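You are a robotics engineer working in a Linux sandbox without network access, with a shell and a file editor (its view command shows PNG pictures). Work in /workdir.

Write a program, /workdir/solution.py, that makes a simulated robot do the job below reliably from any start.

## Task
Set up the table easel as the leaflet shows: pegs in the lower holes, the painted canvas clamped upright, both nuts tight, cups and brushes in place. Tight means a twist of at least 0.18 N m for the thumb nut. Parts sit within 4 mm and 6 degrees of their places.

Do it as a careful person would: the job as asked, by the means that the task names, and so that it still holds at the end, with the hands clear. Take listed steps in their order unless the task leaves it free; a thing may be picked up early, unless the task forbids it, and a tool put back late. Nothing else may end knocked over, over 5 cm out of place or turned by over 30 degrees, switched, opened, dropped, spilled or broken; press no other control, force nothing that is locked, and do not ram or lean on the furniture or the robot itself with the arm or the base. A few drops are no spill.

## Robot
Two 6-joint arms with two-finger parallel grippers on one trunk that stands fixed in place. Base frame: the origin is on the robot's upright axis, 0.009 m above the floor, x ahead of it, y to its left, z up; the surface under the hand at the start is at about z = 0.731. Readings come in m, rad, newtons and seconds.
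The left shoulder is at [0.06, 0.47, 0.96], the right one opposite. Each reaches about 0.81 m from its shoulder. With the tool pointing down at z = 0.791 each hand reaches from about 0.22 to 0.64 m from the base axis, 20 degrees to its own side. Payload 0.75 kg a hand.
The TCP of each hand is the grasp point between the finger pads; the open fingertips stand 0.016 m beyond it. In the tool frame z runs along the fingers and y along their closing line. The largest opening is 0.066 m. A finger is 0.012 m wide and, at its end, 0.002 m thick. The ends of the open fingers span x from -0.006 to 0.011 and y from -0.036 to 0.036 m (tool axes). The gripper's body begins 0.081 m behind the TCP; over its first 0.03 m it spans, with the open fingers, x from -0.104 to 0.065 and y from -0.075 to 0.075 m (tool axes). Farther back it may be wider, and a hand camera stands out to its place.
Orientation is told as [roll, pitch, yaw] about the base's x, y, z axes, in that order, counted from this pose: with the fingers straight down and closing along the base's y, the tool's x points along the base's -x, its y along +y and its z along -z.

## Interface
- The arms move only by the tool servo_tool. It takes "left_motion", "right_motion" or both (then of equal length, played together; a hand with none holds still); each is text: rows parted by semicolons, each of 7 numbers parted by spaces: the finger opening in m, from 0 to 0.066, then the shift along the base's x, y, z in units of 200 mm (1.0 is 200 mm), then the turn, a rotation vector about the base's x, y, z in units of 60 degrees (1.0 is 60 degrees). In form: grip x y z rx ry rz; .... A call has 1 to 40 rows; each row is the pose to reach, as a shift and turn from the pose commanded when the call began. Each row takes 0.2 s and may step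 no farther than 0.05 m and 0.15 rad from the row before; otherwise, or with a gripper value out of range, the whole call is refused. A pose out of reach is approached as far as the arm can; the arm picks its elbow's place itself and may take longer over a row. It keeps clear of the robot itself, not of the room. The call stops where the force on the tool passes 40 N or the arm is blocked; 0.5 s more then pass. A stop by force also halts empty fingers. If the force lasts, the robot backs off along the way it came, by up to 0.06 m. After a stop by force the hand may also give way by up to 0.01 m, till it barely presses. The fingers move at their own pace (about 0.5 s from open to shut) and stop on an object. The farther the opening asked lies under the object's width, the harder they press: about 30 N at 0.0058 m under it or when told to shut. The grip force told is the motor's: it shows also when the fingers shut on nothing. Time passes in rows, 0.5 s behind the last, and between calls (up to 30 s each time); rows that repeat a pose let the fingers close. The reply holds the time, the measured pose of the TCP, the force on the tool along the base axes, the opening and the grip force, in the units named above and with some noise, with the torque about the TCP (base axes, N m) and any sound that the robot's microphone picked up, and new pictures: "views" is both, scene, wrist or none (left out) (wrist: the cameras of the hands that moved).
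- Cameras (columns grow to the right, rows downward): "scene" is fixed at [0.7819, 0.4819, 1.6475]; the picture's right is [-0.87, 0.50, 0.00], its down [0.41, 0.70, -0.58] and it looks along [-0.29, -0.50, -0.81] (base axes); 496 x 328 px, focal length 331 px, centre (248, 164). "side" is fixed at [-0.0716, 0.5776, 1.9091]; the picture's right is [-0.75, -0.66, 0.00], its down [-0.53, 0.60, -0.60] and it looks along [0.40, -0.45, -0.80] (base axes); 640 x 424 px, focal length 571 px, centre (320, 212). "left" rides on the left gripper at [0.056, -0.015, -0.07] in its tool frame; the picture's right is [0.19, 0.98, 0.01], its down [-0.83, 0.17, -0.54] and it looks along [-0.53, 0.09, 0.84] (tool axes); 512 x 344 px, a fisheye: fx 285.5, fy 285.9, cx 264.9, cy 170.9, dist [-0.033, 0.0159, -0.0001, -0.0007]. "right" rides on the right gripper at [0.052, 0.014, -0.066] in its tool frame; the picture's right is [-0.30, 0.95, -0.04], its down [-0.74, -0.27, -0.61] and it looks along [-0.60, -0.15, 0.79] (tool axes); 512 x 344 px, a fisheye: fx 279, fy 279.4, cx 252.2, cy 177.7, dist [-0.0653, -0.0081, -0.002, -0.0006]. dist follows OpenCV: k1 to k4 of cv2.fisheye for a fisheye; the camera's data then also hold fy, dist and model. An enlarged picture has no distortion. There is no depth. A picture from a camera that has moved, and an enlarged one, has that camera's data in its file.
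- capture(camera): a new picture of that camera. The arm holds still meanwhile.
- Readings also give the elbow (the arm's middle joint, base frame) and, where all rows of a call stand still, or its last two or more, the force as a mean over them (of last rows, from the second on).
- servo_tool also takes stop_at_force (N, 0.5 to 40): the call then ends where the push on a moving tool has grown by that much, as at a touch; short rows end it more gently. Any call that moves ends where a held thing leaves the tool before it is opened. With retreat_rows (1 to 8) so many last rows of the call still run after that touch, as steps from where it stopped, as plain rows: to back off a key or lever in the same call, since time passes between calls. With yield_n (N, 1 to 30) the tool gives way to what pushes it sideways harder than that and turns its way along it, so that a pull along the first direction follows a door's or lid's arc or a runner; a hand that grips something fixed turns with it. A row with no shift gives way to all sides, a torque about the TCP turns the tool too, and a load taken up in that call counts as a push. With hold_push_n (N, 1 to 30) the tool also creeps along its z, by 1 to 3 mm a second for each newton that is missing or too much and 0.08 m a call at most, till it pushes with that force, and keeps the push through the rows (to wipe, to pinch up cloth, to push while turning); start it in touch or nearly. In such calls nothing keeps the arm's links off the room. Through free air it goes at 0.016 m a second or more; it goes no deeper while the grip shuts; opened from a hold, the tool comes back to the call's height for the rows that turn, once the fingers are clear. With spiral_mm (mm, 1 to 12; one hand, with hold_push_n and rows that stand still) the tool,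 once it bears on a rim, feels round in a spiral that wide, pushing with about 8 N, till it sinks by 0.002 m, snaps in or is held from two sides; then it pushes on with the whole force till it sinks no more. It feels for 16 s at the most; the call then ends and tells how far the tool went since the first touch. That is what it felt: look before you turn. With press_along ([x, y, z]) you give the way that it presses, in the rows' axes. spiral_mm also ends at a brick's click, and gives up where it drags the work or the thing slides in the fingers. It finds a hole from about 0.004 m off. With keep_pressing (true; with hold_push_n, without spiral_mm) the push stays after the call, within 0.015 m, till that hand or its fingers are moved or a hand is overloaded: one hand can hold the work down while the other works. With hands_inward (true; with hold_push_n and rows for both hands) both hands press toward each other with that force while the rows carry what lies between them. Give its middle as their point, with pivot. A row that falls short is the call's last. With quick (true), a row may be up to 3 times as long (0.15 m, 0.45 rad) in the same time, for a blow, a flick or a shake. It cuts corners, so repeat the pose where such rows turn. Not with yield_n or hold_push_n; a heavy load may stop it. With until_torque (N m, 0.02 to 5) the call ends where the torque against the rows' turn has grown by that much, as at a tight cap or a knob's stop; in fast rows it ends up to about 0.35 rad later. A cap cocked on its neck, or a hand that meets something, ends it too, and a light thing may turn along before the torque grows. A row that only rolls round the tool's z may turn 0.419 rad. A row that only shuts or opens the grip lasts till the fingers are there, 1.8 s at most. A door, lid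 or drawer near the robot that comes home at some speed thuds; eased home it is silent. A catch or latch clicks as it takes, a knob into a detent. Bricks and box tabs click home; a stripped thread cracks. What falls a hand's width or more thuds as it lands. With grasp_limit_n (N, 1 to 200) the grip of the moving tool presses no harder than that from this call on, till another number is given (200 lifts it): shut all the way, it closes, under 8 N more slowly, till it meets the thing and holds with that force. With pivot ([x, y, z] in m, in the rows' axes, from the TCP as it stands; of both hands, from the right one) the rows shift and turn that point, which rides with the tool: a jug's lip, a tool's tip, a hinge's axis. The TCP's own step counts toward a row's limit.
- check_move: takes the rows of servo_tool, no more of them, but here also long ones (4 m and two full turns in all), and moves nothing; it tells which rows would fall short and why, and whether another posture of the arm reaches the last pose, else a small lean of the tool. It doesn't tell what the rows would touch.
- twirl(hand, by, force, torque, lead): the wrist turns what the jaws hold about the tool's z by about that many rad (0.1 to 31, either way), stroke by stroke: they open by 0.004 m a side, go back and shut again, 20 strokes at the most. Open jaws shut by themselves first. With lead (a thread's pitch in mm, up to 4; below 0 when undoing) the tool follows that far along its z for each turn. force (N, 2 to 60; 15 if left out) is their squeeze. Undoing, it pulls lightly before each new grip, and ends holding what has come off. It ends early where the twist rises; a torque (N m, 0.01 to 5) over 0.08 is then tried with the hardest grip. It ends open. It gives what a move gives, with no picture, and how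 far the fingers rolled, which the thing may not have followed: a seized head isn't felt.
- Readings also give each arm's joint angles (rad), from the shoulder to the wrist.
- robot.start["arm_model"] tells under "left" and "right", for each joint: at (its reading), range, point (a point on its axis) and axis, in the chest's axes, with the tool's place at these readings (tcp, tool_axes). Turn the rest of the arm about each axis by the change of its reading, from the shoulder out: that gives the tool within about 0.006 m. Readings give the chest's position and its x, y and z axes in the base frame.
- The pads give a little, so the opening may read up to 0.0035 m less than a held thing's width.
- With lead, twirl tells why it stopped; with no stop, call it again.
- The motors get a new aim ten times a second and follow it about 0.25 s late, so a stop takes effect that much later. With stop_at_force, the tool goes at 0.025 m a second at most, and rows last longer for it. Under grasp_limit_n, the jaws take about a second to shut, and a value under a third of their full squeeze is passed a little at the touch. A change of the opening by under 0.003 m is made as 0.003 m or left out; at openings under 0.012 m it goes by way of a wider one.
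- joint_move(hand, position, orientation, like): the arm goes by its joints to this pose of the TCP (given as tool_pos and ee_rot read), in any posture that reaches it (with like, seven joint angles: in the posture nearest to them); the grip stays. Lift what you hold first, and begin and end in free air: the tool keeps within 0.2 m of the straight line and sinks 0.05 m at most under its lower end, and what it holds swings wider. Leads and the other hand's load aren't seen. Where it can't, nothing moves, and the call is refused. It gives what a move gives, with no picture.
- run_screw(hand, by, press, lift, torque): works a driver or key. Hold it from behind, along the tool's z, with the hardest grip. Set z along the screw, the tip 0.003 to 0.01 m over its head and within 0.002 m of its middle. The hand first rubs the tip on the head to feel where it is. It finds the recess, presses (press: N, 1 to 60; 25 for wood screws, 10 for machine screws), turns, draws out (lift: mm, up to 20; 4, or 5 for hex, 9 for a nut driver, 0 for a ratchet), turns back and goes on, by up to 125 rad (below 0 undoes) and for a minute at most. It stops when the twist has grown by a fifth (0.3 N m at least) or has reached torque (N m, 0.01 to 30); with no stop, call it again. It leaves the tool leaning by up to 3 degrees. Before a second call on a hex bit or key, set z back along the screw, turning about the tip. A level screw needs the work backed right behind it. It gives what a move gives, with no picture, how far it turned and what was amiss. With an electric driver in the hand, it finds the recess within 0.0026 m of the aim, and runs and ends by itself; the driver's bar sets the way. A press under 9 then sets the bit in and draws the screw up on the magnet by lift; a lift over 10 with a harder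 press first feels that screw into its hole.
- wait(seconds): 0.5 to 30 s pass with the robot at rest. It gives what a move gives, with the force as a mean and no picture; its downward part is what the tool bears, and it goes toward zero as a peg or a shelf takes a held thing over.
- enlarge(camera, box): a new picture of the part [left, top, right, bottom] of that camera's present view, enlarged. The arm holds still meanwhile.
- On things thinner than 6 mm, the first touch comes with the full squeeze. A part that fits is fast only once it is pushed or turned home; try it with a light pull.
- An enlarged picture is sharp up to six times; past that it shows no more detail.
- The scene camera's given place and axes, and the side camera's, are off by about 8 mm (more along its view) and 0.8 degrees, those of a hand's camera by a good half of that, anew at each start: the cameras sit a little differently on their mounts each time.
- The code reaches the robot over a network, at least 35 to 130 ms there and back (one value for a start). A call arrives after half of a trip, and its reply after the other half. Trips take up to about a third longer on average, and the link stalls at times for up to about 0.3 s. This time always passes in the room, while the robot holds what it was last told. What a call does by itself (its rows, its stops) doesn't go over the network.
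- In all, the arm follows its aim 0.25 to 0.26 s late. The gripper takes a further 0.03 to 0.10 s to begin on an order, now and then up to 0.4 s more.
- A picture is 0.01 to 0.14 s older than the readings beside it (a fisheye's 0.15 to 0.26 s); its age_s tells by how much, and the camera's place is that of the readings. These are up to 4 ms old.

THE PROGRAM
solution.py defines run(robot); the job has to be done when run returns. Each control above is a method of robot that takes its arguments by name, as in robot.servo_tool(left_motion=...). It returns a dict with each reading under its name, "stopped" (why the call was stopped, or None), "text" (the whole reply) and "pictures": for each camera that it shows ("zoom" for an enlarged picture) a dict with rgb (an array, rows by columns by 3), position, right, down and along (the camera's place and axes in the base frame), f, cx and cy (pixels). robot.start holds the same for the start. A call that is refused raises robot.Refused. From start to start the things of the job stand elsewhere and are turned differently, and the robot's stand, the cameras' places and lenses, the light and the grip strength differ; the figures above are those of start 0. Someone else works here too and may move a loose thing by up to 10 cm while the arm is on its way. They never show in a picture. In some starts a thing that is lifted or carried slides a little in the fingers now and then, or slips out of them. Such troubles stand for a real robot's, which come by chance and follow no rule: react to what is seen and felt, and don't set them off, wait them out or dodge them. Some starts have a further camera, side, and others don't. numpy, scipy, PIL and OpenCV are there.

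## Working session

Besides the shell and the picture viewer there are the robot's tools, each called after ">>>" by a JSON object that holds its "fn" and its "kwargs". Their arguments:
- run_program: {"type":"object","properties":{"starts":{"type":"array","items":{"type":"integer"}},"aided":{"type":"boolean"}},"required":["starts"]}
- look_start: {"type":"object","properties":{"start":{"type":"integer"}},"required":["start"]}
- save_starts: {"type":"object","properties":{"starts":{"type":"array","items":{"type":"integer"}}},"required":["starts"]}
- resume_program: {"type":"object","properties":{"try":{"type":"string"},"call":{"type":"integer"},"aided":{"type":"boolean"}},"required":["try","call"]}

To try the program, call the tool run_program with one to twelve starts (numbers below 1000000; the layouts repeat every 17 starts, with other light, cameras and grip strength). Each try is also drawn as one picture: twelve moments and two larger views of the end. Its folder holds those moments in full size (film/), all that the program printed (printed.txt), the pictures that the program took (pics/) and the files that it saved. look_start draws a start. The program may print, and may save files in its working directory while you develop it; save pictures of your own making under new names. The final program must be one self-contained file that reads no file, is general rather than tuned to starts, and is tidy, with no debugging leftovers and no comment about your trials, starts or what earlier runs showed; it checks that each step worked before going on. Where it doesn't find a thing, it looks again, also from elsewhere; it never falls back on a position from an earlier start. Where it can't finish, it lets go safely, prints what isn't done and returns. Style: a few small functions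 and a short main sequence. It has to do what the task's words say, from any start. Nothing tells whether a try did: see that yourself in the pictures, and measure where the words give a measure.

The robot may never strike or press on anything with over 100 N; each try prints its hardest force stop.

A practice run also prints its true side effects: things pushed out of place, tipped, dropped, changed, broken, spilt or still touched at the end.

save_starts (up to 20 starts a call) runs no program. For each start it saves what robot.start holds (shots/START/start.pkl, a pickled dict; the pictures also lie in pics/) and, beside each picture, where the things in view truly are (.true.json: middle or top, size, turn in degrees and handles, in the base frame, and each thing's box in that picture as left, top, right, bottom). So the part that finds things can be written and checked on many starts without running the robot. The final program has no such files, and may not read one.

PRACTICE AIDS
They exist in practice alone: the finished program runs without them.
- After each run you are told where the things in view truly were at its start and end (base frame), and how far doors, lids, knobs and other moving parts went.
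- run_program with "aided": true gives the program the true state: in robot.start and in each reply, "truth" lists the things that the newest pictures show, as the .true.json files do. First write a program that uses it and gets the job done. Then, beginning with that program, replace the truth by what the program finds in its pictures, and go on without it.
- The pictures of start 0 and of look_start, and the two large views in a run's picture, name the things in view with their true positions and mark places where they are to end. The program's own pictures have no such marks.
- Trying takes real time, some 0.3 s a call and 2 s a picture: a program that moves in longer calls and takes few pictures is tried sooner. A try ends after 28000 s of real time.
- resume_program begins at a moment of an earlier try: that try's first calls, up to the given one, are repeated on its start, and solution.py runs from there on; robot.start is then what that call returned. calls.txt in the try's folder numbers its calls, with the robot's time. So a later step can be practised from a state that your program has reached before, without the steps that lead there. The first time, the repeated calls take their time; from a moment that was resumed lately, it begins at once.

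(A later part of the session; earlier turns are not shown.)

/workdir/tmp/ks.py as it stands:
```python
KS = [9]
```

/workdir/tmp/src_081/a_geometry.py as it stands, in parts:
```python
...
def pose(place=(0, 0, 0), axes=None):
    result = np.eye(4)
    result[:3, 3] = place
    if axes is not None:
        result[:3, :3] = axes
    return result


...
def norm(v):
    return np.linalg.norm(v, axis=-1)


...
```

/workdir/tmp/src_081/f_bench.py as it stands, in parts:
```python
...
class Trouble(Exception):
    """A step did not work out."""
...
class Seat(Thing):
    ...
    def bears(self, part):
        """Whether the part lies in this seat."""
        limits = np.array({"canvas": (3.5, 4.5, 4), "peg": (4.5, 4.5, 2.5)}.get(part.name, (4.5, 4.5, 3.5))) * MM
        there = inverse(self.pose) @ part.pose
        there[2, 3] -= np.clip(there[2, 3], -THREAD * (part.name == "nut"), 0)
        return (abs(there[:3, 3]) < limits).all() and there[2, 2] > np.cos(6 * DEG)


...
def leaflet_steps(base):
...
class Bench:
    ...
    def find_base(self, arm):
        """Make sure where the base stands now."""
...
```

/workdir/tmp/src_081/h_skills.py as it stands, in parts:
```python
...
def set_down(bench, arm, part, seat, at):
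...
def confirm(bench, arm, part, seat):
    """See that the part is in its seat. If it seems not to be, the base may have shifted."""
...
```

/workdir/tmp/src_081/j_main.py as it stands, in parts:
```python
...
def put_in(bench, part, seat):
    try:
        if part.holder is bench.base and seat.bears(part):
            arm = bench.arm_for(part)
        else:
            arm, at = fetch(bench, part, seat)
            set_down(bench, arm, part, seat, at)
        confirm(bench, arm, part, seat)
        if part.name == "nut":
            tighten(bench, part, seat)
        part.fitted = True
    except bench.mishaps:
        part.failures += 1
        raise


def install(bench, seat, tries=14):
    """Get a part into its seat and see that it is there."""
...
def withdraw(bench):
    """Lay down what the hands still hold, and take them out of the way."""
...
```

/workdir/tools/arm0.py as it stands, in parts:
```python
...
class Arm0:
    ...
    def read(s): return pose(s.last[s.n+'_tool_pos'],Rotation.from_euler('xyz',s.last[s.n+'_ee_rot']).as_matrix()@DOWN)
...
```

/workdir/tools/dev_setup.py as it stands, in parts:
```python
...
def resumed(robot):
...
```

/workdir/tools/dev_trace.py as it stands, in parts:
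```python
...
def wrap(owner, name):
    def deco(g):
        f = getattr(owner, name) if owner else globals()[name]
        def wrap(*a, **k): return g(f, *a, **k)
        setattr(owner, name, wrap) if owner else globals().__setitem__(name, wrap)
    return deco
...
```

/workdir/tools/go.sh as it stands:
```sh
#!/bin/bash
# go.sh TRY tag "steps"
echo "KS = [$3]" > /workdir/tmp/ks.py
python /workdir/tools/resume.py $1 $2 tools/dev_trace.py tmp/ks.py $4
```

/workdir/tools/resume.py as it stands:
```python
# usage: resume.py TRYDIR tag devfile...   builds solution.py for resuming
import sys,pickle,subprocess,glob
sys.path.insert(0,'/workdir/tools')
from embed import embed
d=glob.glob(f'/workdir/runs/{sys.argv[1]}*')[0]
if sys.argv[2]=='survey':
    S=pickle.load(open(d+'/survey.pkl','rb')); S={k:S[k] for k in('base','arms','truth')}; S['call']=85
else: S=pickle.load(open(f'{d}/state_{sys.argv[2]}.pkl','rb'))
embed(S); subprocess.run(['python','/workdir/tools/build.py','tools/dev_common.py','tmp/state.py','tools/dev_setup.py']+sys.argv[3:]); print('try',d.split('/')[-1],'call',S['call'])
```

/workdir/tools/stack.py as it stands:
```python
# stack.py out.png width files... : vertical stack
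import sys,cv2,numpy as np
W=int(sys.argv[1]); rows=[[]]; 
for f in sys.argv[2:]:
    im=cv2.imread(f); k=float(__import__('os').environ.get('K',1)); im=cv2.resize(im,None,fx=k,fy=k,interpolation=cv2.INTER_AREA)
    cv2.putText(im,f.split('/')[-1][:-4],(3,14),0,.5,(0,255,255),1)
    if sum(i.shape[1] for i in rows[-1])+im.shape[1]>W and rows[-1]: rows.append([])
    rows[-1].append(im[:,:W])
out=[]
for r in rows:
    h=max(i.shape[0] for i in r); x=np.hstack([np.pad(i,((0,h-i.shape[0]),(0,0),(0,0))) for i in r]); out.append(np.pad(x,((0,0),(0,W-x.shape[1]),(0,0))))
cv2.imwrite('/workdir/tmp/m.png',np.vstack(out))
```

```bash
cd /workdir && for d in runs/081* runs/074*; do echo $d; grep -h -B6 "MISPLACED peg" $d/log.txt | grep "MISPLACED peg\|sink\|misplacement peg" | cut -c1-170; done; sed -n 95,250p src/c_arm.py
```

```text
runs/081_start151
    sink [0. 0.] 0 [ 0.4 -0.1 19.1] -> [-0.8 -0.6  0.1] [-0.1 -0.3 -0.1] F [6. 2. 8.] w 12.6 26.4 [393 t736 cpu140]
    16 misplacement peg moved [-0.7 -0.  -0.5  0.6 -2.6 -0.5] sup 0.91 97 0.96
  MISPLACED peg [-0.1 -0.6  0.5] tilt 2.7
    sink [0. 0.] 0 [ 0.6 -0.1 18.8] -> [-1.   0.4 -1.2] [ 0.2  0.1 -0. ] F [5. 4. 9.] w 12.9 25.9 [453 t817 cpu145]
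    19 misplacement peg moved [-0.6  0.  -0.4  0.6 -2.2  0.1] sup 0.92 89 0.96
  MISPLACED peg [-0.2 -0.5  0.5] tilt 2.3
runs/081_start154
    sink [0. 0.] 0 [ 0.1 -0.4 19.8] -> [-0.4 -1.2 15.2] [0.2 0.1 0.3] F [3. 1. 3.] w 12.9 26.1 [472 t812 cpu136]
    sink [-1.  1.] 0 [-1.5  1.4 19. ] -> [-4.   0.3 16.3] [0.1 0.3 0.3] F [4. 2. 5.] w 12.9 25.8 [486 t824 cpu136]
    sink [-0.3 -1.4] 0 [-0.  -0.9 19.3] -> [-1.2 -0.9 15. ] [ 0.   0.2 -0. ] F [7. 2. 5.] w 12.9 26.8 [490 t828 cpu136]
    sink [1.3 0.4] 0 [ 1.6  0.4 19.5] -> [-0.9 -0.5  0.2] [-0.3  0.1  0.2] F [6. 2. 6.] w 12.9 26.1 [502 t840 cpu136]
    18 misplacement peg moved [-0.7  0.1  0.1  0.2 -2.3  1.1] sup 0.88 70 0.94
  MISPLACED peg [-0.   0.   0.7] tilt 2.5
    sink [0. 0.] 0 [ 0.   0.1 19.1] -> [-1.4 -0.4 -0.4] [-0.1  0.1 -0.1] F [7. 4. 7.] w 12.9 26.4 [557 t928 cpu143]
    21 misplacement peg moved [-0.8  0.5 -0.  -0.4 -2.3  0.2] sup 0.89 80 0.94
  MISPLACED peg [-0.4 -0.2  0.9] tilt 2.4
runs/081_start156
    sink [0. 0.] 0 [-0.8 -0.4 19.1] -> [ 1.4 -0.7 -0.1] [-0.2 -0.1 -0.1] F [-7.  2.  6.] w 12.7 20.7 [383 t676 cpu121]
    14 misplacement peg moved [-1.1 -0.1 -0.7 -0.2 -0.8 -0.3] sup 0.84 43 0.88
  MISPLACED peg [ 0.2 -0.9  0.9] tilt 0.9
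    sink [0. 0.] 0 [ 0.3 -0.5 19.4] -> [-1.  -0.7 -0.2] [0.2 0.1 0.3] F [7. 4. 7.] w 12.9 21.3 [434 t756 cpu127]
    17 misplacement peg moved [-0.9  0.4 -0.1 -0.1 -2.1  0.2] sup 0.91 78 0.96
  MISPLACED peg [-0.3 -0.2  0.8] tilt 2.1
runs/081_start159
    sink [0. 0.] 0 [ 0.4  0.4 19.2] -> [-0.3  0.3 -0. ] [-0.4 -0.5  0.3] F [ 5. -2.  7.] w 12.2 32.0 [390 t708 cpu136]
    16 misplacement peg moved [ 0.5 -0.6 -0.5  0.1  0.6 -0.5] sup 0.83 39 0.9
  MISPLACED peg [-0.4 -0.6  0.6] tilt 0.8
    sink [0. 0.] 0 [ 0.1 -0.6 18.6] -> [-0.8  0.1  0.3] [-0.3 -0.6  0.1] F [ 6. -4.  5.] w 12.5 32.2 [468 t867 cpu171]
    19 misplacement peg moved [ 0.7 -0.3 -0.5  0.3  0.9 -0.6] sup 0.83 46 0.89
  MISPLACED peg [-0.1 -0.6  0.6] tilt 1.1
runs/081_start160
    sink [0. 0.] 0 [ 0.1  0.2 18.5] -> [-1.  -0.3  0.2] [0.1 0.1 0.2] F [5. 2. 4.] w 12.7 33.4 [392 t686 cpu110]
    15 misplacement peg moved [-0.8  0.3 -0.7  0.2 -2.4 -0. ] sup 0.92 89 0.96
  MISPLACED peg [-0.3 -0.8  0.6] tilt 2.4
    sink [0. 0.] 0 [ 0.1 -0.  18.9] -> [-2.6 -1.  16. ] [-0.2  0.4  0.2] F [3. 1. 6.] w 12.5 33.0 [490 t874 cpu146]
    sink [1.4 0. ] 0 [ 1.5  0.5 19.5] -> [-0.2 -0.6 -0.2] [ 0.   0.2 -0.1] F [7. 4. 6.] w 12.5 32.8 [497 t881 cpu146]
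    21 misplacement peg moved [-0.8  0.5 -0.1  0.4 -2.1  0.2] sup 0.91 79 0.96
  MISPLACED peg [-0.6 -0.2  0.8] tilt 2.1
runs/081_start161
    sink [0. 0.] 0 [ 0.1 -0.4 19.1] -> [-0.9 -0.3 -1.7] [-0.  -0.1  0.1] F [3. 2. 7.] w 12.7 22.9 [407 t747 cpu163]
    17 misplacement peg moved [ 2.3  2.2 -0.3  0.7 -1.9 -0.5] sup 0.9 76 0.95
  MISPLACED peg [-1.4  0.2 -2.9] tilt 2.1
    18 misplacement peg moved [-1.  -0.5 -0.   0.7 -1.9 -0.2] sup 0.87 76 0.91
  MISPLACED peg [ 0.2 -0.2  1.1] tilt 2.0
    sink [0. 0.] 0 [ 0.2 -0.5 19.7] -> [-0.7  0.3 -1.5] [-0.   0.1  0.1] F [ 2.  3. 10.] w 12.7 22.8 [471 t849 cpu170]
    21 misplacement peg moved [-0.6 -0.1 -0.7  0.6 -1.5  0.3] sup 0.89 72 0.92
  MISPLACED peg [-0.1 -0.8  0.5] tilt 1.6
runs/081_start164
    sink [0. 0.] 0 [ 0.4 -0.1 19.9] -> [-1.2 -0.2 -0.1] [-0.2 -0.2 -0.2] F [5. 2. 5.] w 12.5 32.7 [462 t813 cpu140]
    16 misplacement peg moved [-0.6  0.4 -0.4 -0.2 -2.4  0.2] sup 0.91 81 0.96
  MISPLACED peg [-0.4 -0.5  0.5] tilt 2.4
    sink [0. 0.] 0 [ 0.7 -0.7 19.4] -> [-0.8 -0.7 -0.1] [-0.2  0.1  0.1] F [5. 5. 9.] w 12.5 32.6 [527 t910 cpu147]
    19 misplacement peg moved [-0.8  0.2 -0.1  0.6 -2.2  0. ] sup 0.9 72 0.95
  MISPLACED peg [-0.2 -0.2  0.7] tilt 2.2
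runs/081_start165
    sink [0. 0.] 0 [-0.3 -0.5 19.2] -> [ 0.1  0.6 -1.5] [-0.3 -0.1  0.1] F [ 2. -2.  6.] w 12.4 33.0 [385 t708 cpu129]
    16 misplacement peg moved [ 0.5  0.5 -0.5 -0.3  1.  -0.1] sup 0.91 78 0.95
  MISPLACED peg [ 0.4 -0.6  0.5] tilt 1.1
    sink [0. 0.] 0 [-0.5 -0.4 19.4] -> [-0.3 -0.4  0.3] [-0.2  0.5 -0.2] F [-4. -1.  4.] w 12.7 33.1 [546 t1041 cpu205]
    32 misplacement peg moved [ 0.2 -0.1 -0.1 -0.7  1.8  0.4] sup 0.79 58 0.81
  MISPLACED peg [-0.2 -0.2  0.1] tilt 2.0
runs/074_start135
    sink [0. 0.] 0 [ 0.3 -0.2 19.1] -> [-0.7 -0.8 14.8] [ 0.1 -0.   0.2] F [4. 2. 3.] w 12.7 28.6 [508 t933 cpu187]
    sink [1.4 0. ] 0 [ 1.6 -0.2 19.7] -> [-0.3 -2.1 15.8] [-0.1  0.2  0.2] F [ 4. -0.  5.] w 12.7 28.9 [526 t949 cpu187]
    sink [-0.7  1.2] 0 [-1.1  0.9 19.5] -> [-2.5  1.3 15. ] [ 0.   0.1 -0.3] F [6. 3. 7.] w 12.7 28.7 [530 t952 cpu187]
    sink [-0.7 -1.2] 0 [-0.2 -1.2 19.1] -> [-2.4 -0.4 -2.3] [0.1 0.1 0. ] F [3. 0. 1.] w 12.7 29.0 [540 t962 cpu188]
    18 misplacement peg moved [ 2.7  4.7 -0.3  0.2 -1.8 -0. ] sup 0.84 71 0.89
  MISPLACED peg [-4.4  0.3 -3.1] tilt 1.9
    19 misplacement peg moved [-1.2 -0.  -0.1  0.1 -1.8  0.4] sup 0.91 78 0.95
  MISPLACED peg [-0.1 -0.3  1.1] tilt 1.9
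    sink [0. 0.] 0 [ 0.1 -0.1 19.3] -> [-1.1 -0.4 -0.3] [-0.1  0.3  0.3] F [5. 3. 8.] w 12.7 29.3 [604 t1058 cpu198]
    22 misplacement peg moved [-0.9  0.2 -0.1  0.7 -1.8 -0.1] sup 0.91 82 0.96
  MISPLACED peg [-0.3 -0.3  0.9] tilt 1.9
runs/074_start136
    sink [0. 0.] 0 [-0.3  0.  19.5] -> [ 0.8 -2.  15.8] [-0.  -0.2  0. ] F [-5.  1.  4.] w 12.6 29.0 [482 t835 cpu154]
    sink [1.4 0. ] 0 [ 0.9 -0.3 18.4] -> [ 3.1 -1.  16.1] [ 0.1 -0.4 -0.1] F [-4.  1.  5.] w 12.6 28.6 [488 t840 cpu154]
    sink [-0.7  1.2] 0 [-1.3  1.3 19.3] -> [0.7 0.  0.2] [-0.1  0.  -0.3] F [-6.  1.  5.] w 12.6 28.7 [495 t847 cpu154]
    18 misplacement peg moved [-0.8 -0.4  0.3  0.3 -2.7  0.4] sup 0.9 79 0.93
  MISPLACED peg [0.3 0.2 0.9] tilt 2.8
    sink [0. 0.] 0 [ 1.3  0.4 19.3] -> [-1.2 -0.4 -1.3] [-0.1 -0.1 -0.2] F [5. 3. 8.] w 12.7 29.2 [566 t946 cpu162]
    22 misplacement peg moved [ 1.4  1.2  0.6  1.7 -0.6  2.2] sup 0.76 25 0.87
  MISPLACED peg [-1.   0.9 -1.4] tilt 2.5
runs/074_start140
    sink [0. 0.] 0 [-1.5 -0.1 19.1] -> [ 0.6 -0.8  0.2] [-0.1 -0.2 -0.3] F [-6.  4.  7.] w 12.8 33.3 [436 t745 cpu137]
    20 misplacement peg moved [-1.  -0.2  0.1 -0.5 -2.3  0.5] sup 0.91 83 0.96
  MISPLACED peg [ 0.1 -0.1  1. ] tilt 2.2
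    sink [0. 0.] 0 [ 0.2 -0.2 19. ] -> [-1.1  0.2 14.9] [-0.1 -0.2 -0. ] F [6. 3. 7.] w 12.8 33.2 [493 t838 cpu145]
    sink [1.4 0. ] 0 [ 1.1  0.2 19.2] -> [-0.8 -0.7  0.1] [-0.   0.2  0.1] F [4. 1. 6.] w 12.8 33.4 [500 t845 cpu146]
    23 misplacement peg moved [-0.9  0.1  0.3  0.5 -3.1  0.2] sup 0.89 65 0.94
  MISPLACED peg [-0.2  0.1  0.9] tilt 3.2
runs/074_start143
    sink [0. 0.] 0 [ 0.   0.1 18.7] -> [-0.8 -0.7  0.2] [-0.1  0.2  0. ] F [7. 2. 6.] w 13.0 23.8 [354 t656 cpu124]
    13 misplacement peg moved [-0.9  0.2 -1.1  0.8 -1.7 -0. ] sup 0.92 89 0.96
  MISPLACED peg [-0.2 -1.2  0.7] tilt 1.7
    sink [0. 0.] 0 [ 0.3  1.1 19.2] -> [-0.7 -0.1 14.9] [-0.  -0.1 -0.1] F [5. 1. 5.] w 13.0 23.9 [464 t857 cpu164]
    sink [1.4 0. ] 0 [ 0.8 -0.1 19.3] -> [ 0.4 -0.8  0.1] [-0.   0.3 -0. ] F [4. 2. 5.] w 13.0 23.8 [471 t864 cpu164]
    18 misplacement peg moved [-0.9  0.1  0.1  0.1 -2.   0.2] sup 0.91 77 0.96
  MISPLACED peg [-0.1 -0.   0.9] tilt 2.0
runs/074_start145
    sink [0. 0.] 0 [ 0.6  0.  19.1] -> [-0.4 -0.6  0.2] [ 0.   0.1 -0.1] F [6. 2. 7.] w 12.5 33.7 [372 t676 cpu119]
    12 misplacement peg moved [-0.5 -0.  -0.9  0.9 -2.1 -0.2] sup 0.92 87 0.96
  MISPLACED peg [-0.1 -0.9  0.3] tilt 2.3
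    sink [0. 0.] 0 [ 0.1 -0.  19.2] -> [-1.2  0.2 -1.2] [-0.1  0.1  0.3] F [6. 4. 8.] w 12.6 32.9 [430 t769 cpu125]
    15 misplacement peg moved [-0.4 -0.  -0.4  0.1 -2.3  0.1] sup 0.84 90 0.84
  MISPLACED peg [-0.1 -0.4  0.3] tilt 2.2
runs/074_start146
    sink [0. 0.] 0 [ 0.4 -0.1 19.5] -> [-2.2  0.1 -0.1] [ 0.  -0.1 -0.2] F [10.  2.  7.] w 12.5 32.9 [363 t677 cpu123]
    12 misplacement peg moved [-0.8 -0.1 -0.2  0.3 -2.2 -0. ] sup 0.91 88 0.94
  MISPLACED peg [ 0.  -0.4  0.8] tilt 2.2
    sink [0. 0.] 0 [ 0.1  0.1 19.2] -> [-1.1 -0.4  0.3] [-0.  -0.1  0.1] F [6. 2. 7.] w 12.6 33.1 [415 t766 cpu130]
    16 misplacement peg moved [-0.9  0.3 -0.1 -0.  -2.4 -0.1] sup 0.91 80 0.96
  MISPLACED peg [-0.3 -0.3  0.8] tilt 2.4
runs/074_start149
    sink [0. 0.] 0 [ 0.1  0.4 18.9] -> [ 1.6  0.1 -0.7] [ 0.2 -0.1  0.3] F [-6.  4.  8.] w 12.4 24.9 [485 t842 cpu163]
    23 misplacement peg moved [-0.9 -0.1 -0.   0.3 -2.3 -0. ] sup 0.91 78 0.95
  MISPLACED peg [ 0.  -0.2  0.9] tilt 2.3
    sink [0. 0.] 0 [ 0.4  0.3 18.9] -> [-1.3 -0.3 15. ] [-0.1  0.2  0.1] F [5. 1. 4.] w 12.6 25.4 [540 t933 cpu169]
    sink [1.4 0. ] 0 [ 1.6  0.3 18.7] -> [-1.5 -0.3  0.5] [-0.1  0.2  0.3] F [7. 3. 7.] w 12.6 24.8 [549 t941 cpu169]
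    26 misplacement peg moved [-0.8  0.2  0.1  0.4 -2.3 -0. ] sup 0.9 77 0.95
  MISPLACED peg [-0.3 -0.   0.8] tilt 2.3
runs/074_start150
    sink [0. 0.] 0 [-0.2 -0.  19.2] -> [-0.5 -0.4 -0.3] [-0.7 -0.5  0.1] F [ 3. -3.  8.] w 12.9 30.6 [343 t618 cpu111]
    12 misplacement peg moved [ 1.   0.1 -0.9 -0.   1.3 -0.3] sup 0.91 85 0.96
  MISPLACED peg [-0.  -1.1  0.9] tilt 1.3
    sink [0. 0.] 0 [ 0.1 -0.4 18.8] -> [-0.9  0.1  0.1] [-0.5 -0.3  0.1] F [ 4. -2.  7.] w 12.5 31.3 [395 t699 cpu118]
    15 misplacement peg moved [ 0.3  0.4 -0.6 -0.1  0.1 -0.2] sup 0.85 71 0.86
  MISPLACED peg [ 0.3 -0.7  0.3] tilt 0.2
        self.correct(np.zeros(15))
        self.lag, self.way, self.push = Lag(), np.zeros(6), np.zeros(6)
        self.aim, self.sure = self.told_joints(), False
        self.opening, self.casts = WIDE_OPEN, []

    def correct(self, errors):
        """Take over the offsets of the joints (6), the shoulder (3) and the camera (6)."""
        self.offsets = errors[:6]
        self.shoulder = self.told_shoulder + errors[6:9]
        self.mount = nudged(self.told_mount, errors[9:])

    def reading(self, what):
        return np.array(self.reply[f"{self.name}_{what}"])

    def told_tool(self):
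        return pose(self.reading("tool_pos"), Rotation.from_euler("xyz", self.reading("ee_rot")).as_matrix() @ TOOL_DOWN)

    def told_joints(self):
        return joints_for(self.told_tool(), self.told_shoulder)

    @property
    def joints(self):
        return self.told_joints() + self.offsets

    @property
    def pose(self):
        return self.tool_at(self.joints)

    def tool_at(self, joints):
        return links(joints, self.shoulder)[-1]

    def camera_for(self, told_joints):
        return self.tool_at(told_joints + self.offsets) @ self.mount

    def solve(self, tools):
        return joints_for(np.asarray(tools), self.shoulder)

    def send(self, aims, **options):
        """Play motor aims as rows. Tells whether they ran to their end."""
        tools = links(np.array([self.aim, *aims]), self.told_shoulder)[-1]
        rows = [np.r_[self.opening, twist_to(tools[0], tool) / np.repeat([0.2, np.pi / 3], 3)] for tool in tools[1:]]
        text = "; ".join(" ".join(f"{value:.6f}" for value in row) for row in rows)
        self.reply.update(self.robot.servo_tool(**{f"{self.name}_motion": text}, **options))
        self.aim = aims[-1]
        ended = not self.reply["stopped"] and norm(tools[-1][:3, 3] - self.reading("tool_pos")) < 0.06
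        if not ended:
            self.way, self.push = np.zeros((2, 6))
            self.aim, self.sure = self.aim_for(self.joints), False
        return ended

    def hop(self, aim):
        """Set the motors' aims outright. This scatters less than rows do, but is for small steps in free air."""
        tool = links(aim, self.told_shoulder)[-1]
        try:
            self.reply.update(self.robot.joint_move(
                hand=self.name, position=tool[:3, 3].tolist(), like=self.reading("joint angles").tolist(),
                orientation=roll_pitch_yaw(tool[:3, :3] @ TOOL_DOWN)))
            self.aim, self.sure = aim, True
        except self.robot.Refused:
            self.send([aim])

    def aim_for(self, joints):
        return joints - self.offsets + self.lag(joints, self.way) + self.push @ mechanics(joints)[0] / STIFFNESS

    def bear(self, force, point):
        """From the next move on, push with this force at this point."""
        self.push = np.r_[force, np.cross(point - self.pose[:3, 3], force)]

    def relax(self):
        """Stop pressing on whatever the hand touches."""
        self.way, self.push = np.zeros((2, 6))
        self.follow([self.joints])

    def aims_along(self, path):
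        """Motor aims that lead the joints along a path in spite of sag and friction."""
        held, aims = self.joints, []
        for joints in path:
            moves = abs(joints - held) > 0.0012
            self.way = np.where(moves, np.sign(joints - held), self.way)
            held = np.where(moves, joints, held)
            aims.append(self.aim_for(joints))
        return aims

    def in_rows(self, start, goals, step):
        """Joint values from start through the goals, no farther apart than step (m) at the tool."""
        rows = []
        for goal in goals:
            tools = self.tool_at(np.linspace(start, goal, 21))
            shift = norm(np.diff(tools[:, :3, 3], axis=0)).max()
            swing = np.sqrt((np.diff(tools[:, :3, :3], axis=0) ** 2).sum((1, 2)).max() / 2)
            count = int(20 * max(shift / step, swing / min(3.2 * step + 0.04, 0.145))) + 1
            rows += list(np.linspace(start, goal, count + 1)[1:])
            start = goal
        return rows

    def follow(self, path, step=0.04, rows=20, **options):
        """Move through a list of joint values."""
        if not self.sure:
            self.hop(self.aim_for(self.joints))
        aims = self.aims_along(self.in_rows(self.joints, path, step))
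        aims = self.in_rows(self.aim, aims, 0.049)
        return all(self.send(aims[first:first + rows], **options) for first in range(0, len(aims), rows))

    def learn(self, before):
        self.lag.learn(self.joints, self.way, self.aim - self.told_joints(), self.joints - before)

    def travel(self, path, step=0.04):
        """Move through free air, slowing down at the end."""
        before, goal = [self.joints, *path][-2:]
        near = [goal + (before - goal) * min(rest / abs(before - goal).max(), 1) for rest in (0.05, 0.012)]
        done = self.follow([*path[:-1], *near, goal], step)
        if done:
            self.learn(before)
        return done

    def line(self, goal, step=0.01):
        """Joint values along a straight way from the tool's present pose."""
        start = self.pose
        twist = twist_to(start, goal)
        count = int(max(norm(twist[:3]), 0.2 * norm(twist[3:])) / step) + 1
        return self.solve([nudged(start, twist * (k + 1) / count) for k in range(count)])

    def slide(self, goal, step=0.01):
        return self.follow(self.line(goal), step)

    def settle(self, goal, direction, tip, within, tries=8):
        """Come up to the goal along a direction until a point of the tool is that near to its line."""
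        joints = self.solve(goal)
        back = self.solve(shifted(goal, -direction * 0.004)) - joints
        back += np.sign(back) * np.maximum(0.006 - abs(back), 0)
        for _ in range(tries):
            miss = carry(self.pose, tip) - carry(goal, tip)
            if norm(np.cross(miss, direction)) < within and abs(miss @ direction) < 2 * MM:
                return True
            self.follow([joints + back])
            before, self.way = self.joints, -np.sign(back)
            self.hop(self.aim_for(joints))
            self.learn(before)
        return False

    def grip(self, opening, **options):
        self.opening = opening
        self.send([self.aim] * 2, **options)

    def picture(self, box=None):
        """A picture from the hand camera, or an enlarged part of one, with the camera's true pose."""
        self.reply.update(self.robot.wait(seconds=0.5))
        if box is None:
            view = View(self.robot.capture(camera=self.name)["pictures"][self.name])
        else:
            view = View(self.robot.enlarge(camera=self.name, box=[int(v) for v in box])["pictures"]["zoom"])
        view.arm, view.opening = self, float(self.reading("width"))
        view.told_joints = joints_for(view.pose @ inverse(self.told_mount), self.told_shoulder)
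        view.pose = self.camera_for(view.told_joints)
        mask_fingers(view, self.mount)
        return view
```

```bash
cd /workdir && K=0.42 python tools/stack.py 1500 $(ls runs/081*/v*_misplacement_peg.jpg runs/074*/v*_misplacement_peg.jpg); ls runs/081*/v*_misplacement_peg.jpg runs/074*/v*_misplacement_peg.jpg | sed 's/runs.//;s/_misplacement_peg.jpg//' | tr '\n' ' '
```

```text
074_start135/v018 074_start135/v019 074_start135/v022 074_start136/v018 074_start136/v022 074_start140/v020 074_start140/v023 074_start143/v013 074_start143/v018 074_start145/v012 074_start145/v015 074_start146/v012 074_start146/v016 074_start149/v023 074_start149/v026 074_start150/v012 074_start150/v015 081_start151/v016 081_start151/v019 081_start154/v018 081_start154/v021 081_start156/v014 081_start156/v017 081_start159/v016 081_start159/v019 081_start160/v015 081_start160/v021 081_start161/v017 081_start161/v018 081_start161/v021 081_start164/v016 081_start164/v019 081_start165/v016 081_start165/v032 
```

View /workdir/tmp/m.png

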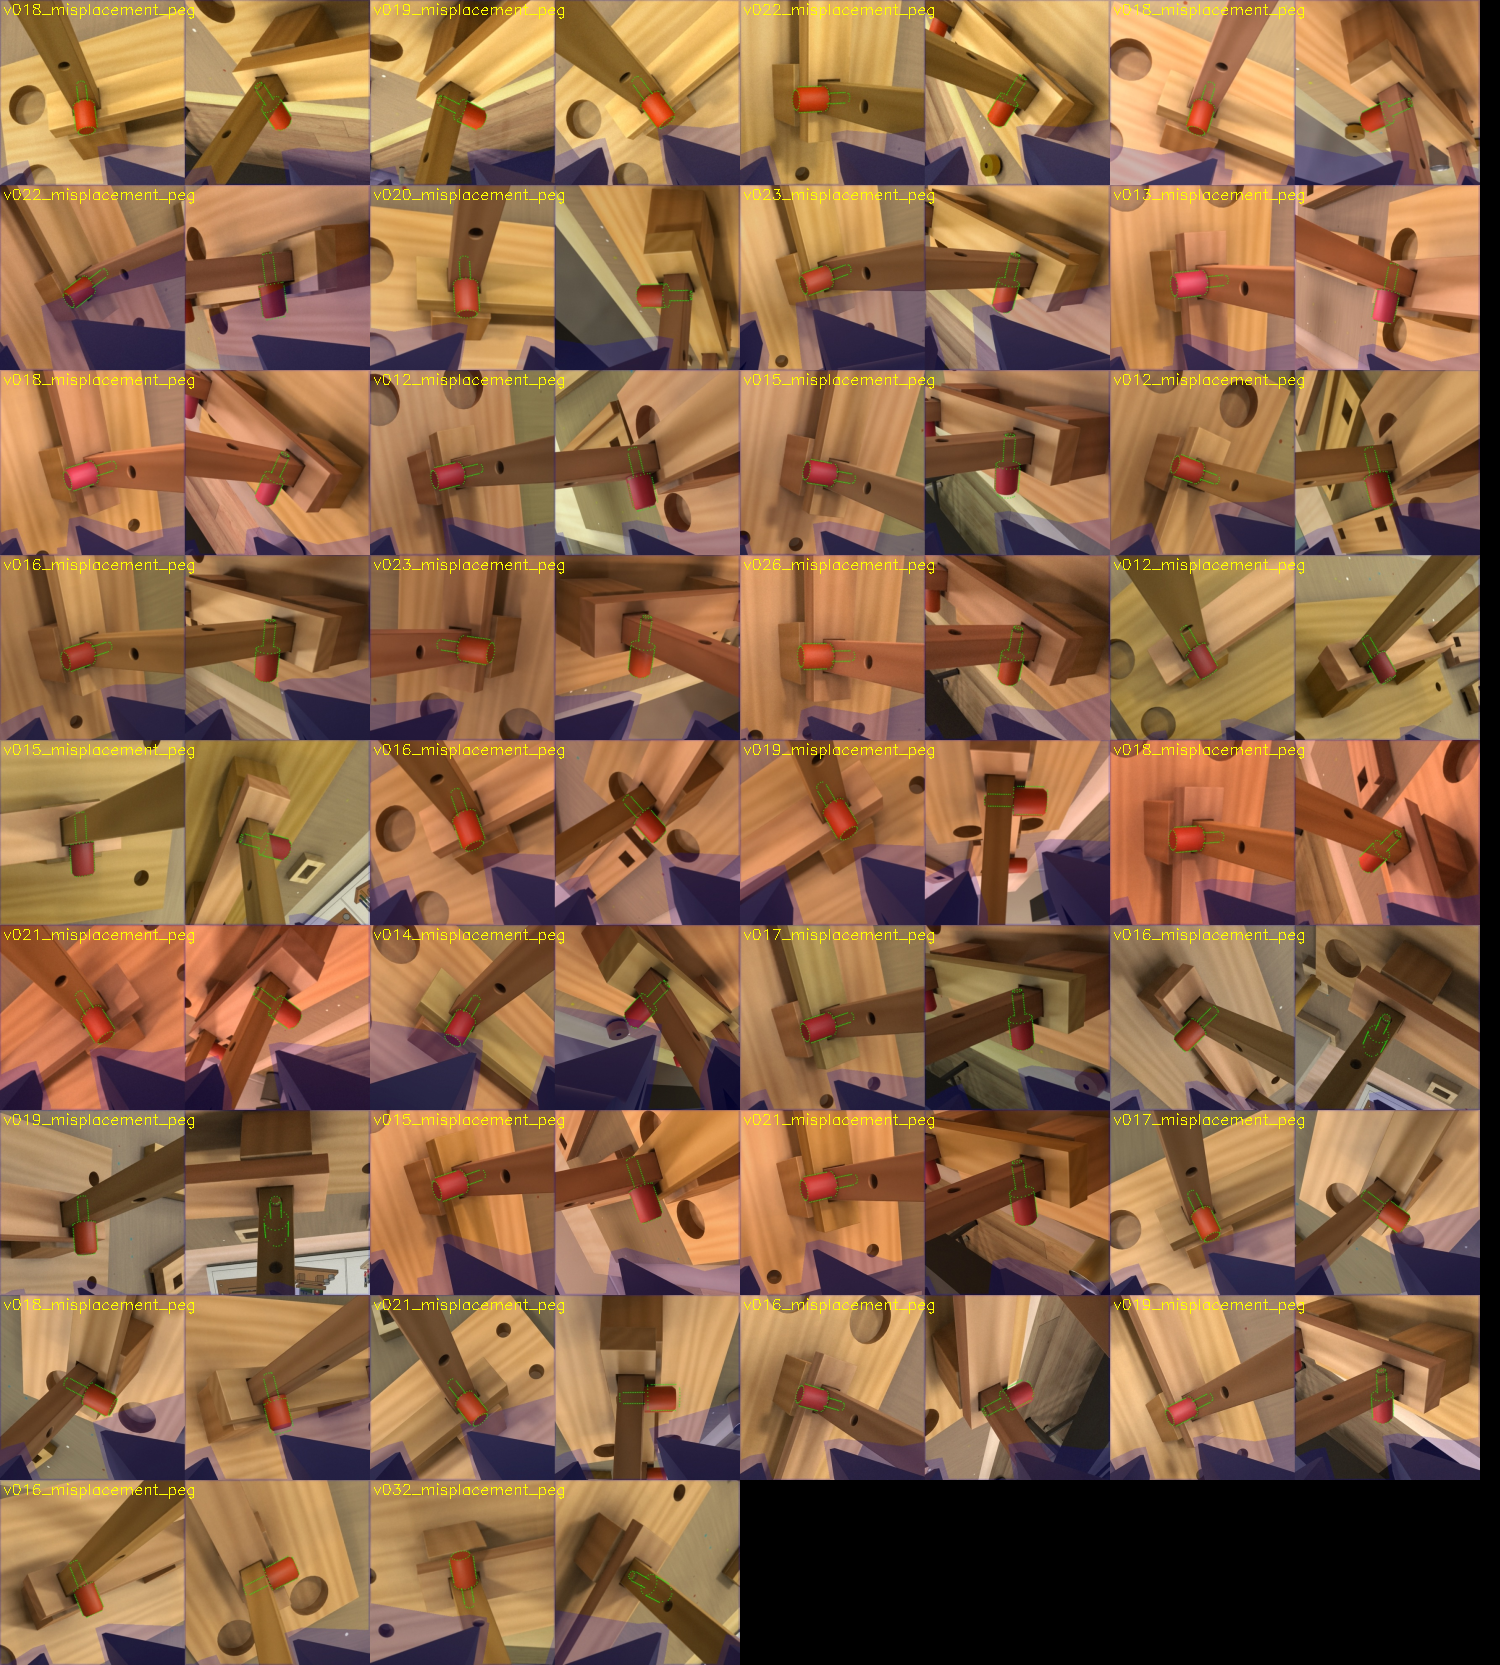

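```bash
cd /workdir && grep -h "PEG secure_peg" runs/081*/log.txt | cut -c1-80 | head -60; sed -n 233,353p src/h_skills.py; sed -n 1,12p src/j_main.py; sed -n 1,23p src/f_bench.py; grep -n "def way_out" -A8 src/*.py
```

```text
  PEG secure_peg  -60 177611111111 [ 38. 130. 151.]
  PEG secure_peg  60 999621111111 [ 70. 105. 187.]
  PEG secure_peg  -60 138711111111 [-98. 131. 150.]
  PEG secure_peg  60 999511111111 [ 41. 123. 186.]
  PEG secure_peg  -60 286110000000 [-130.   94.  119.]
  PEG secure_peg  60 997211111111 [103. 102. 151.]
  PEG secure_peg  -60 888711221212 [ 24. 127. 169.]
  PEG secure_peg  60 999993222222 [-67.  72. 180.]
  PEG secure_peg  -60 989921111222 [-68. 121. 165.]
  PEG secure_peg  60 988998222222 [-89.  63. 183.]
  PEG secure_peg  -60 999941111221 [ 50. 114. 158.]
  PEG secure_peg  60 112992112111 [-11. 131. 151.]
  PEG secure_peg  60 288820000000 [110. 105. 140.]
  PEG secure_peg  -60 017200000000 [-106.  131.  144.]
  PEG secure_peg  60 889600000001 [-51. 117. 182.]
  PEG secure_peg  -60 037200000000 [-135.  100.  124.]
  PEG secure_peg  60 898000000000 [ 40. 111. 157.]
  PEG secure_peg  -60 888200000000 [-126.   86.  118.]
  PEG secure_peg  -60 984333332222 [-56.  91. 193.]
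  PEG secure_peg  60 199831111111 [160.  81. 112.]
  PEG secure_peg  -60 798322112222 [-104.  104.  134.]
  PEG secure_peg  60 058843111101 [137.  72. 106.]
  PEG secure_peg  -60 068311112222 [-91. 105. 123.]
  PEG secure_peg  60 999621211221 [198.  69.  71.]
  PEG secure_peg  -60 778400000000 [ 96.  83. 146.]
  PEG secure_peg  60 888800000000 [ 98. 104. 170.]
  PEG secure_peg  -60 178600000000 [-119.  105.  133.]
  PEG secure_peg  60 018800000000 [ 84. 133. 154.]
  PEG secure_peg  -60 888000000000 [-113.   96.  126.]
  PEG secure_peg  60 888000000000 [ 98.  99. 149.]
  PEG secure_peg  60 984222222222 [-101.   68.  152.]
  PEG secure_peg  -60 862222222222 [-37.  83. 152.]
  PEG secure_peg  60 003962222222 [120. 120. 140.]
  PEG secure_peg  -60 898822222221 [121.  97. 160.]
  PEG secure_peg  60 863222222222 [-146.   55.  153.]
  PEG secure_peg  -60 863222222222 [-80.  65. 170.]
  PEG secure_peg  60 088999000000 [ 97.  90. 127.]
  PEG secure_peg  -60 677100000000 [-153.   69.  100.]
  PEG secure_peg  60 889920000000 [-65.  82. 172.]
  PEG secure_peg  -60 787300000000 [-125.   80.  111.]
  PEG secure_peg  60 899994000000 [ 14.  65. 175.]
  PEG secure_peg  -60 078400000000 [-93. 126. 145.]
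  PEG secure_peg  -60 385321111111 [-157.  100.  124.]
  PEG secure_peg  60 299311111111 [127. 102. 124.]
  PEG secure_peg  -60 422222222222 [-68. 139. 155.]
  PEG secure_peg  60 298211111111 [139. 106. 127.]
  PEG secure_peg  -60 587321111111 [-147.   91.  119.]
  PEG secure_peg  60 398521111111 [155.  80. 108.]
def lay_down(bench, arm, part, away_from=Z):
    """Put a held part on a free spot of the mat within easy reach, standing as usual if the hand can do that."""
    obstacles, above = bench.round_about(part), pose(Z * 0.04)
    turns = hinge(2, bench.chance.permutation(12) * 30 * DEG)
    spots = sorted(bench.free_spots(part)[::4], key=lambda spot: (norm(spot - away_from) < 0.14, norm(spot - arm.shoulder) > 0.53))
    choices = np.vstack([pose(spot) @ turns @ lie @ spin for lie in lies(part.name) for spin in spins(part.name, 4) for spot in spots])
    choices = choices[obstacles.gap(placed(shape_beads(part.shape), pose(Z * 0.016) @ choices)) > 8 * MM]
    tools = choices @ inverse(part.local)
    series = pose(Z * 3 * MM) @ np.stack([above @ tools, tools, tools @ STAND_OFF], 1)
    costs = strain(arm, series, obstacles, arm.reading("width") + ROOM)
    if not np.isfinite(costs).any():
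        raise Trouble(f"there is no room to lay the {part.name} down")
    tool = tools[np.maximum(costs, 1.2).argmin()]
    bench.go(arm, arm.solve(above @ tool))
    arm.slide(shifted(tool, Z * 8 * MM))
    arm.slide(shifted(tool, -Z * MM), 0.003)
    part.pass_to(None)
    let_go(arm)


def move_aside(bench, thing, place):
    """Move a loose thing away from a place. Tells whether a hand could do that."""
    options = []
    for arm in bench.arms:
        grips = usable_grips(arm, thing.name, thing.fallen)
        options += [(cost + grip.cost, arm, grip, inverse(thing.pose) @ at)
                    for grip, cost, at in zip(grips, *pick_costs(arm, grips, thing, bench.round_about(thing)))]
    cost, arm, grip, turned = min(options, key=lambda option: option[0])
    if np.isfinite(cost):
        locate(bench, thing)
        take(bench, arm, thing, grip, thing.pose @ turned)
        lay_down(bench, arm, thing, place)
    return np.isfinite(cost)


def pushes(bench, part, count=5000):
    """Series of tool poses that push a part along the table, and how poor a place each brings it to."""
    spheres, chance = placed(shape_beads(part.shape), part.pose), bench.chance
    steps = hinge(2, np.arange(24) * 15 * DEG)[:, :, 0] * PUSH
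    swept = spheres + (0, 0, 0.012, 0) + steps[:, None, None] * np.array([0.25, 0.5, 0.75, 1])[:, None, None]
    ends = carry(part.pose, part.shape.middle) + steps[:, :3]
    room = Obstacles([thing for thing in bench.things if thing is not part]).gap(swept[:, -1])
    far = cdist(ends, [arm.shoulder for arm in bench.arms]).min(1)
    costs = 40 * (np.maximum(far, 0.5) - np.minimum(room, 0.06) - 3 * np.minimum(carry(inverse(bench.mat.pose), ends)[:, 0], -0.1))
    costs[bench.round_about(part).gap(swept).min(1) < 0] += 5
    way, touch = chance.integers(24, size=count), chance.choice(spheres[:, :3], count)
    tools = np.tile(np.eye(4), (count, 1, 1))
    tools[:, :3, :3] = facing(chance.normal(size=(count, 3)) * (0.8, 0.8, 0) - Z, chance.normal(size=(count, 3)))
    tools[:, :3, 3] = touch - tools[:, :3, :3] @ PAD
    tools[:, 2, 3] = carry(part.pose, part.shape.rows[:, :3])[:, 2].min() + 4 * MM - (tools[:, 2, :3] @ FINGERTIP.T).min(1)
    series = np.stack([tools] * 5, 1)
    series[..., :3, 3] += steps[way, None, :3] * np.array([[-0.5], [-0.5], [0.2], [0.9], [0.8]]) + np.outer([1, 0, 0, 0, 1], Z * 0.04)
    clear = Obstacles([part]).gap(placed(hand_beads(bench.arms[0], 0), series[:, 1])) > 4 * MM
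    return series[clear], (costs[way] + 400 * abs(np.cross(ends[way] - touch, steps[way, :3])[:, 2]))[clear]


def sweep(bench, part):
    """With shut fingers, push a part toward more room and easier reach. Tells whether a hand could do that."""
    series, costs = pushes(bench, part)
    costs = costs + [strain(arm, series, bench.round_about(part), 0) for arm in bench.arms]
    if not np.isfinite(costs).any():
        return False
    side, best = np.unravel_index(costs.argmin(), costs.shape)
    arm, tools = bench.arms[side], series[best]
    bench.park(bench.other(arm))
    arm.grip(0)
    bench.go(arm, arm.solve(tools[0]))
    for tool in tools[1:]:
        arm.slide(tool, 0.005)
    part.pose = shifted(part.pose, PUSH * unit(tools[3, :3, 3] - tools[2, :3, 3]))
    arm.opening = WIDE_OPEN / 2
    return True


def make_room(bench, part):
    """Get a part that is hard to take to a better place, or move the loose thing that stands most in the way."""
    def gap(thing):
        return Obstacles([thing]).gap(np.r_[place + Z * 0.08, 0][None])

    place = part.pose[:3, 3]
    if part.fallen and (move_aside(bench, part, place) or sweep(bench, part)):
        return
    loose = [thing for thing in bench.things if not thing.holder and thing not in (part, bench.base) and gap(thing) < 0.09]
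    if not any(move_aside(bench, thing, place) for thing in sorted(loose, key=gap)) and (part.holder or not sweep(bench, part)):
        raise Trouble(f"no hand can get the {part.name} to its place")


def recover(bench):
    """After a mishap, take note of what the hands have lost."""
    for arm in bench.arms:
        if empty_handed(arm):
            for part in bench.loads(arm):
                bench.lose(part)
            arm.opening = arm.opening or WIDE_OPEN / 2


def fetch(bench, part, seat):
    """Take the part, and pass it on or set it down and take it anew, till a hand holds it fit for its seat."""
    for attempt in range(9):
        if part.holder not in bench.arms:
            locate(bench, part)
        plan = Plan(bench, part, seat)
        arm, grip = plan.holds[plan.first]
        goal, at = plan.moves.get(plan.first, (None, None))
        if np.isinf(plan.cost) and part.holder in bench.arms:
            lay_down(bench, part.holder, part)
        elif np.isinf(plan.cost) or part.fallen and plan.cost > 9 + 2 * attempt:
            make_room(bench, part)
        elif part.holder is not arm:
            take(bench, arm, part, grip, plan.picks[plan.first])
        elif goal is seat:
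            return arm, at
        elif isinstance(goal, Seat):
            set_down(bench, arm, part, goal, at)
        else:
            taker, grip = plan.holds[goal]
            bench.park(taker)
            bench.go(arm, arm.solve(at @ inverse(part.local)))
            update_hold(bench, part, bench.look_twice(taker, part.corners(0.012), [part]))
            take(bench, taker, part, grip, part.pose)
    raise Trouble(f"the {part.name} won't sit right in the hand")


# ---------------------------------------------------------------- the job

def loose_part(bench, seat):
    """A part for the seat: the one in hand, else the nearest. One that was lost or never seen is searched for."""
    if seat.name in bench.last_seen or all(thing.fitted for thing in bench.things if thing.name == seat.name):
        look_for(bench, seat)
    return min((thing for thing in bench.things if thing.name == seat.name and not thing.fitted),
               key=lambda part: part.failures - 9 * bool(part.holder) + norm(part.pose[:3, 3] - seat.pose[:3, 3]))




# ---------------------------------------------------------------- the bench

class Trouble(Exception):
    """A step did not work out."""


TABLE_GUESS = 0.742
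OVERVIEWS = [((0.36, 0.10, 0.42), (0.40, 0.0)), ((0.30, 0.08, 0.40), (0.33, -0.03)), ((0.38, 0.16, 0.40), (0.46, 0.03))]


def slab(low, high, at=np.eye(4)):
    return Thing("furniture", Shape().solid(np.divide(low, MM), np.divide(high, MM)), at)


def surroundings(mat):
    """What stands round the mat: the table, the wall, a cloth and the leaflet."""
    return [slab((-0.21, -0.7, -0.3), (0.7, 0.9, -0.006), mat), slab((-0.8, -1, -0.3), (0.7, -0.65, 1), mat),
            slab((0.16, -0.7, -0.1), (0.45, -0.42, 0.1), mat),
            slab((0, -0.2, -0.1), (0.2, 0.27, 0.31), mat @ hinge(1, 25 * DEG, (0.185, 0, -0.006)))]


src/e_plan.py:29:    def way_out(self):
src/e_plan.py-30-        """The shift that lifts it clear of where it rests."""
src/e_plan.py-31-        return carry(self.seat.pose, self.seat.hover) - self.pose[:3, 3] if self.seat else Z * 0.04
src/e_plan.py-32-
src/e_plan.py-33-    def corners(self, margin=0.006):
src/e_plan.py-34-        signs = np.array([(x, y, z) for x in (-1, 1) for y in (-1, 1) for z in (-1, 1)])
src/e_plan.py-35-        points = np.vstack([carry(middle, signs * half) for middle, half in self.shape.boxes])
src/e_plan.py-36-        return carry(self.pose, np.where(signs < 0, points.min(0) - margin, points.max(0) + margin))
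src/e_plan.py-37-
```

```bash
cd /workdir && python - <<'E'
import re
p='src/j_main.py'; s=open(p).read()
s=s.replace("""            set_down(bench, arm, part, seat, at)
        confirm(""","""            set_down(bench, arm, part, seat, at)
        if part.name == "peg":      # one that binds in its hole shoves the base along
            bench.find_base(arm)
        confirm(""")
open(p,'w').write(s)
p='src/f_bench.py'; s=open(p).read()
s=s.replace('"peg": (4.5, 4.5, 2.5)','"peg": (4.5, 4.5, 2.2)')
open(p,'w').write(s)
E
cat > tmp/upto.py <<'E'
@wrap(None, 'install')
def _(f, b, seat, *a):
    if seat.name == 'canvas': raise Trouble('enough')
    return f(b, seat, *a)
E
tools/full.sh tmp/upto.py
```

```text
2613 lines
```

>>> {"fn": "run_program", "kwargs": {"starts": [170]}}

```text
start 170: the program ran to its end; ended at 996 s after 563 calls; force stops 0; side effects: none; picture: runs/083_start170/film.png
truly, at the start (base frame, m): easel base middle [0.469, -0.031, 0.768], turned -83.0 degrees; easel upright middle [0.635, 0.056, 0.854], turned 87.0 degrees; rest peg middle [0.364, -0.325, 0.754], turned -155.0 degrees; easel upright middle [0.603, -0.083, 0.854], turned 98.0 degrees; rest peg middle [0.355, 0.012, 0.754], turned 116.0 degrees; cross rail middle [0.375, 0.284, 0.744], turned 65.0 degrees; picture ledge middle [0.467, 0.24, 0.747], turned 76.0 degrees; top clamp middle [0.567, 0.263, 0.747], turned -106.0 degrees; head rail middle [0.663, 0.224, 0.743], turned -98.0 degrees; painted canvas middle [0.623, -0.319, 0.787], turned 87.0 degrees; dipper cup middle [0.415, -0.284, 0.756], turned 107.0 degrees; dipper cup middle [0.499, -0.517, 0.75], turned -92.0 degrees; blue stencil brush middle [0.53, -0.293, 0.797], turned -135.0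 degrees; green stencil brush middle [0.514, -0.401, 0.792], turned -108.0 degrees; yellow stencil brush middle [0.503, -0.238, 0.787], turned -61.0 degrees; thumb nut middle [0.336, -0.142, 0.744], turned -28.0 degrees
truly, at the end (base frame, m): easel base middle [0.47, -0.031, 0.768], turned -82.0 degrees; easel upright middle [0.478, 0.031, 0.877], turned 98.0 degrees; rest peg middle [0.475, -0.091, 0.82], turned -86.0 degrees; easel upright middle [0.494, -0.088, 0.877], turned 98.0 degrees; rest peg middle [0.459, 0.028, 0.82], turned -78.0 degrees; cross rail middle [0.473, -0.031, 0.803], turned 98.0 degrees; picture ledge middle [0.468, -0.031, 0.837], turned -82.0 degrees; top clamp middle [0.567, 0.263, 0.747], turned -106.0 degrees; head rail middle [0.663, 0.224, 0.743], turned -98.0 degrees; painted canvas middle [0.623, -0.319, 0.787], turned 87.0 degrees; dipper cup middle [0.416, -0.284, 0.756], turned 107.0 degrees; dipper cup middle [0.499, -0.517, 0.75], turned -92.0 degrees; blue stencil brush middle [0.53, -0.293, 0.797], turned -135.0 degrees; green stencil brush middle [0.514, -0.401, 0.792], turned -108.0 degrees; yellow stencil brush middle [0.503, -0.238, 0.787], turned -61.0 degrees; thumb nut middle [0.336, -0.143, 0.744], turned -28.0 degrees
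Stopped: enough. Not done: canvas. Not done: clamp. Not done: head rail. Not done: nut. Not done: nut. Not done: cup. Not done: cup. Not done: yellow brush. Not done: green brush. Not done: blue brush.
fitted 6 [563 t996 cpu126] MB 472
```

```bash
cd /workdir && grep -A14 "STEP 4" runs/083_start170/log.txt | cut -c1-170; cat > tmp/pegfix.py <<'E'
@wrap(None, 'run')
def _(f, robot):
    for s in STATE['arms']:
        s.pop('aim'); s['sure'] = False
    STATE['call'] = 471
    b = resumed(robot); S = leaflet_steps(b.base)
    for t in b.things:
        if t.holder is b.base: t.seat = min((s for s in S if s.name == t.name), key=lambda s: norm(s.pose[:3, 3] - t.pose[:3, 3]))
    next(t for t in b.things if t.seat is S[4]).fitted = False
    try:
        install(b, S[4]); install(b, S[5])
    except Trouble as e: print(e)
    except Exception: log(traceback.format_exc()); raise
    withdraw(b)
E
tools/go.sh 083 s5 "4" tmp/pegfix.py
```

```text
STEP 4 peg [416 t736 cpu102]
    15 examine peg moved [ 0.4 -0.1 -0.3 -0.2  0.   0. ] sup 0.93 163 0.94
  plan [425 t753 cpu104] peg 0.91 right pad [ 1.  0. 25.] z [ 0.31  0.   -0.95] y [-0. -1. -0.] seat
    15 take peg moved [-0.1  0.1 -0.1 -0.  -0.  -0. ] sup 0.71 20 0.91
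  plan [436 t770 cpu105] peg 0.55 right pad [ 1.  0. 25.] z [ 0.31  0.   -0.95] y [-0. -1. -0.] seat
    15 find_base base moved [ 0.3  1.1 -0.   0.  -0.  -0. ] sup 0.9 332 0.93
    16 update_hold peg moved [-0.1 -0.   0.3  0.1 -0.4 -0. ] sup 0.89 95 0.92
    register [-0.1  0.1 -0.5]~[0.3 0.5] [-0.3 -0.   0.1]~[1.3 0.8] [0. 0. 0.]~[1.9 1.9]
    17 line_up peg moved [-0.2  0.4  0.1 -0.   0.  -0. ] sup 0.89 95 0.92
    sink [0. 0.] 0 [ 0.6 -0.2 18.9] -> [-0.6 -0.6 -1.4] [-0.2  0.3  0.1] F [5. 3. 9.] w 12.9 20.3 [465 t818 cpu106]
    17 find_base base moved [-0.  -0.1  0.  -0.   0.   0.2] sup 0.82 385 0.89
    register [-1.2  0.1 -0.3]~[0.4 0.6] [-0.2 -0.1  0.1]~[1.6 0.9]
    18 misplacement peg moved [-0.2  0.3 -1.6  0.2 -2.1  0.1] sup 0.89 90 0.9
  MISPLACED peg [-0.3 -1.6 -0.1] tilt 2.1
STATE s5 call 477 time 836.4
2628 lines
try 083_start170 call 477
```

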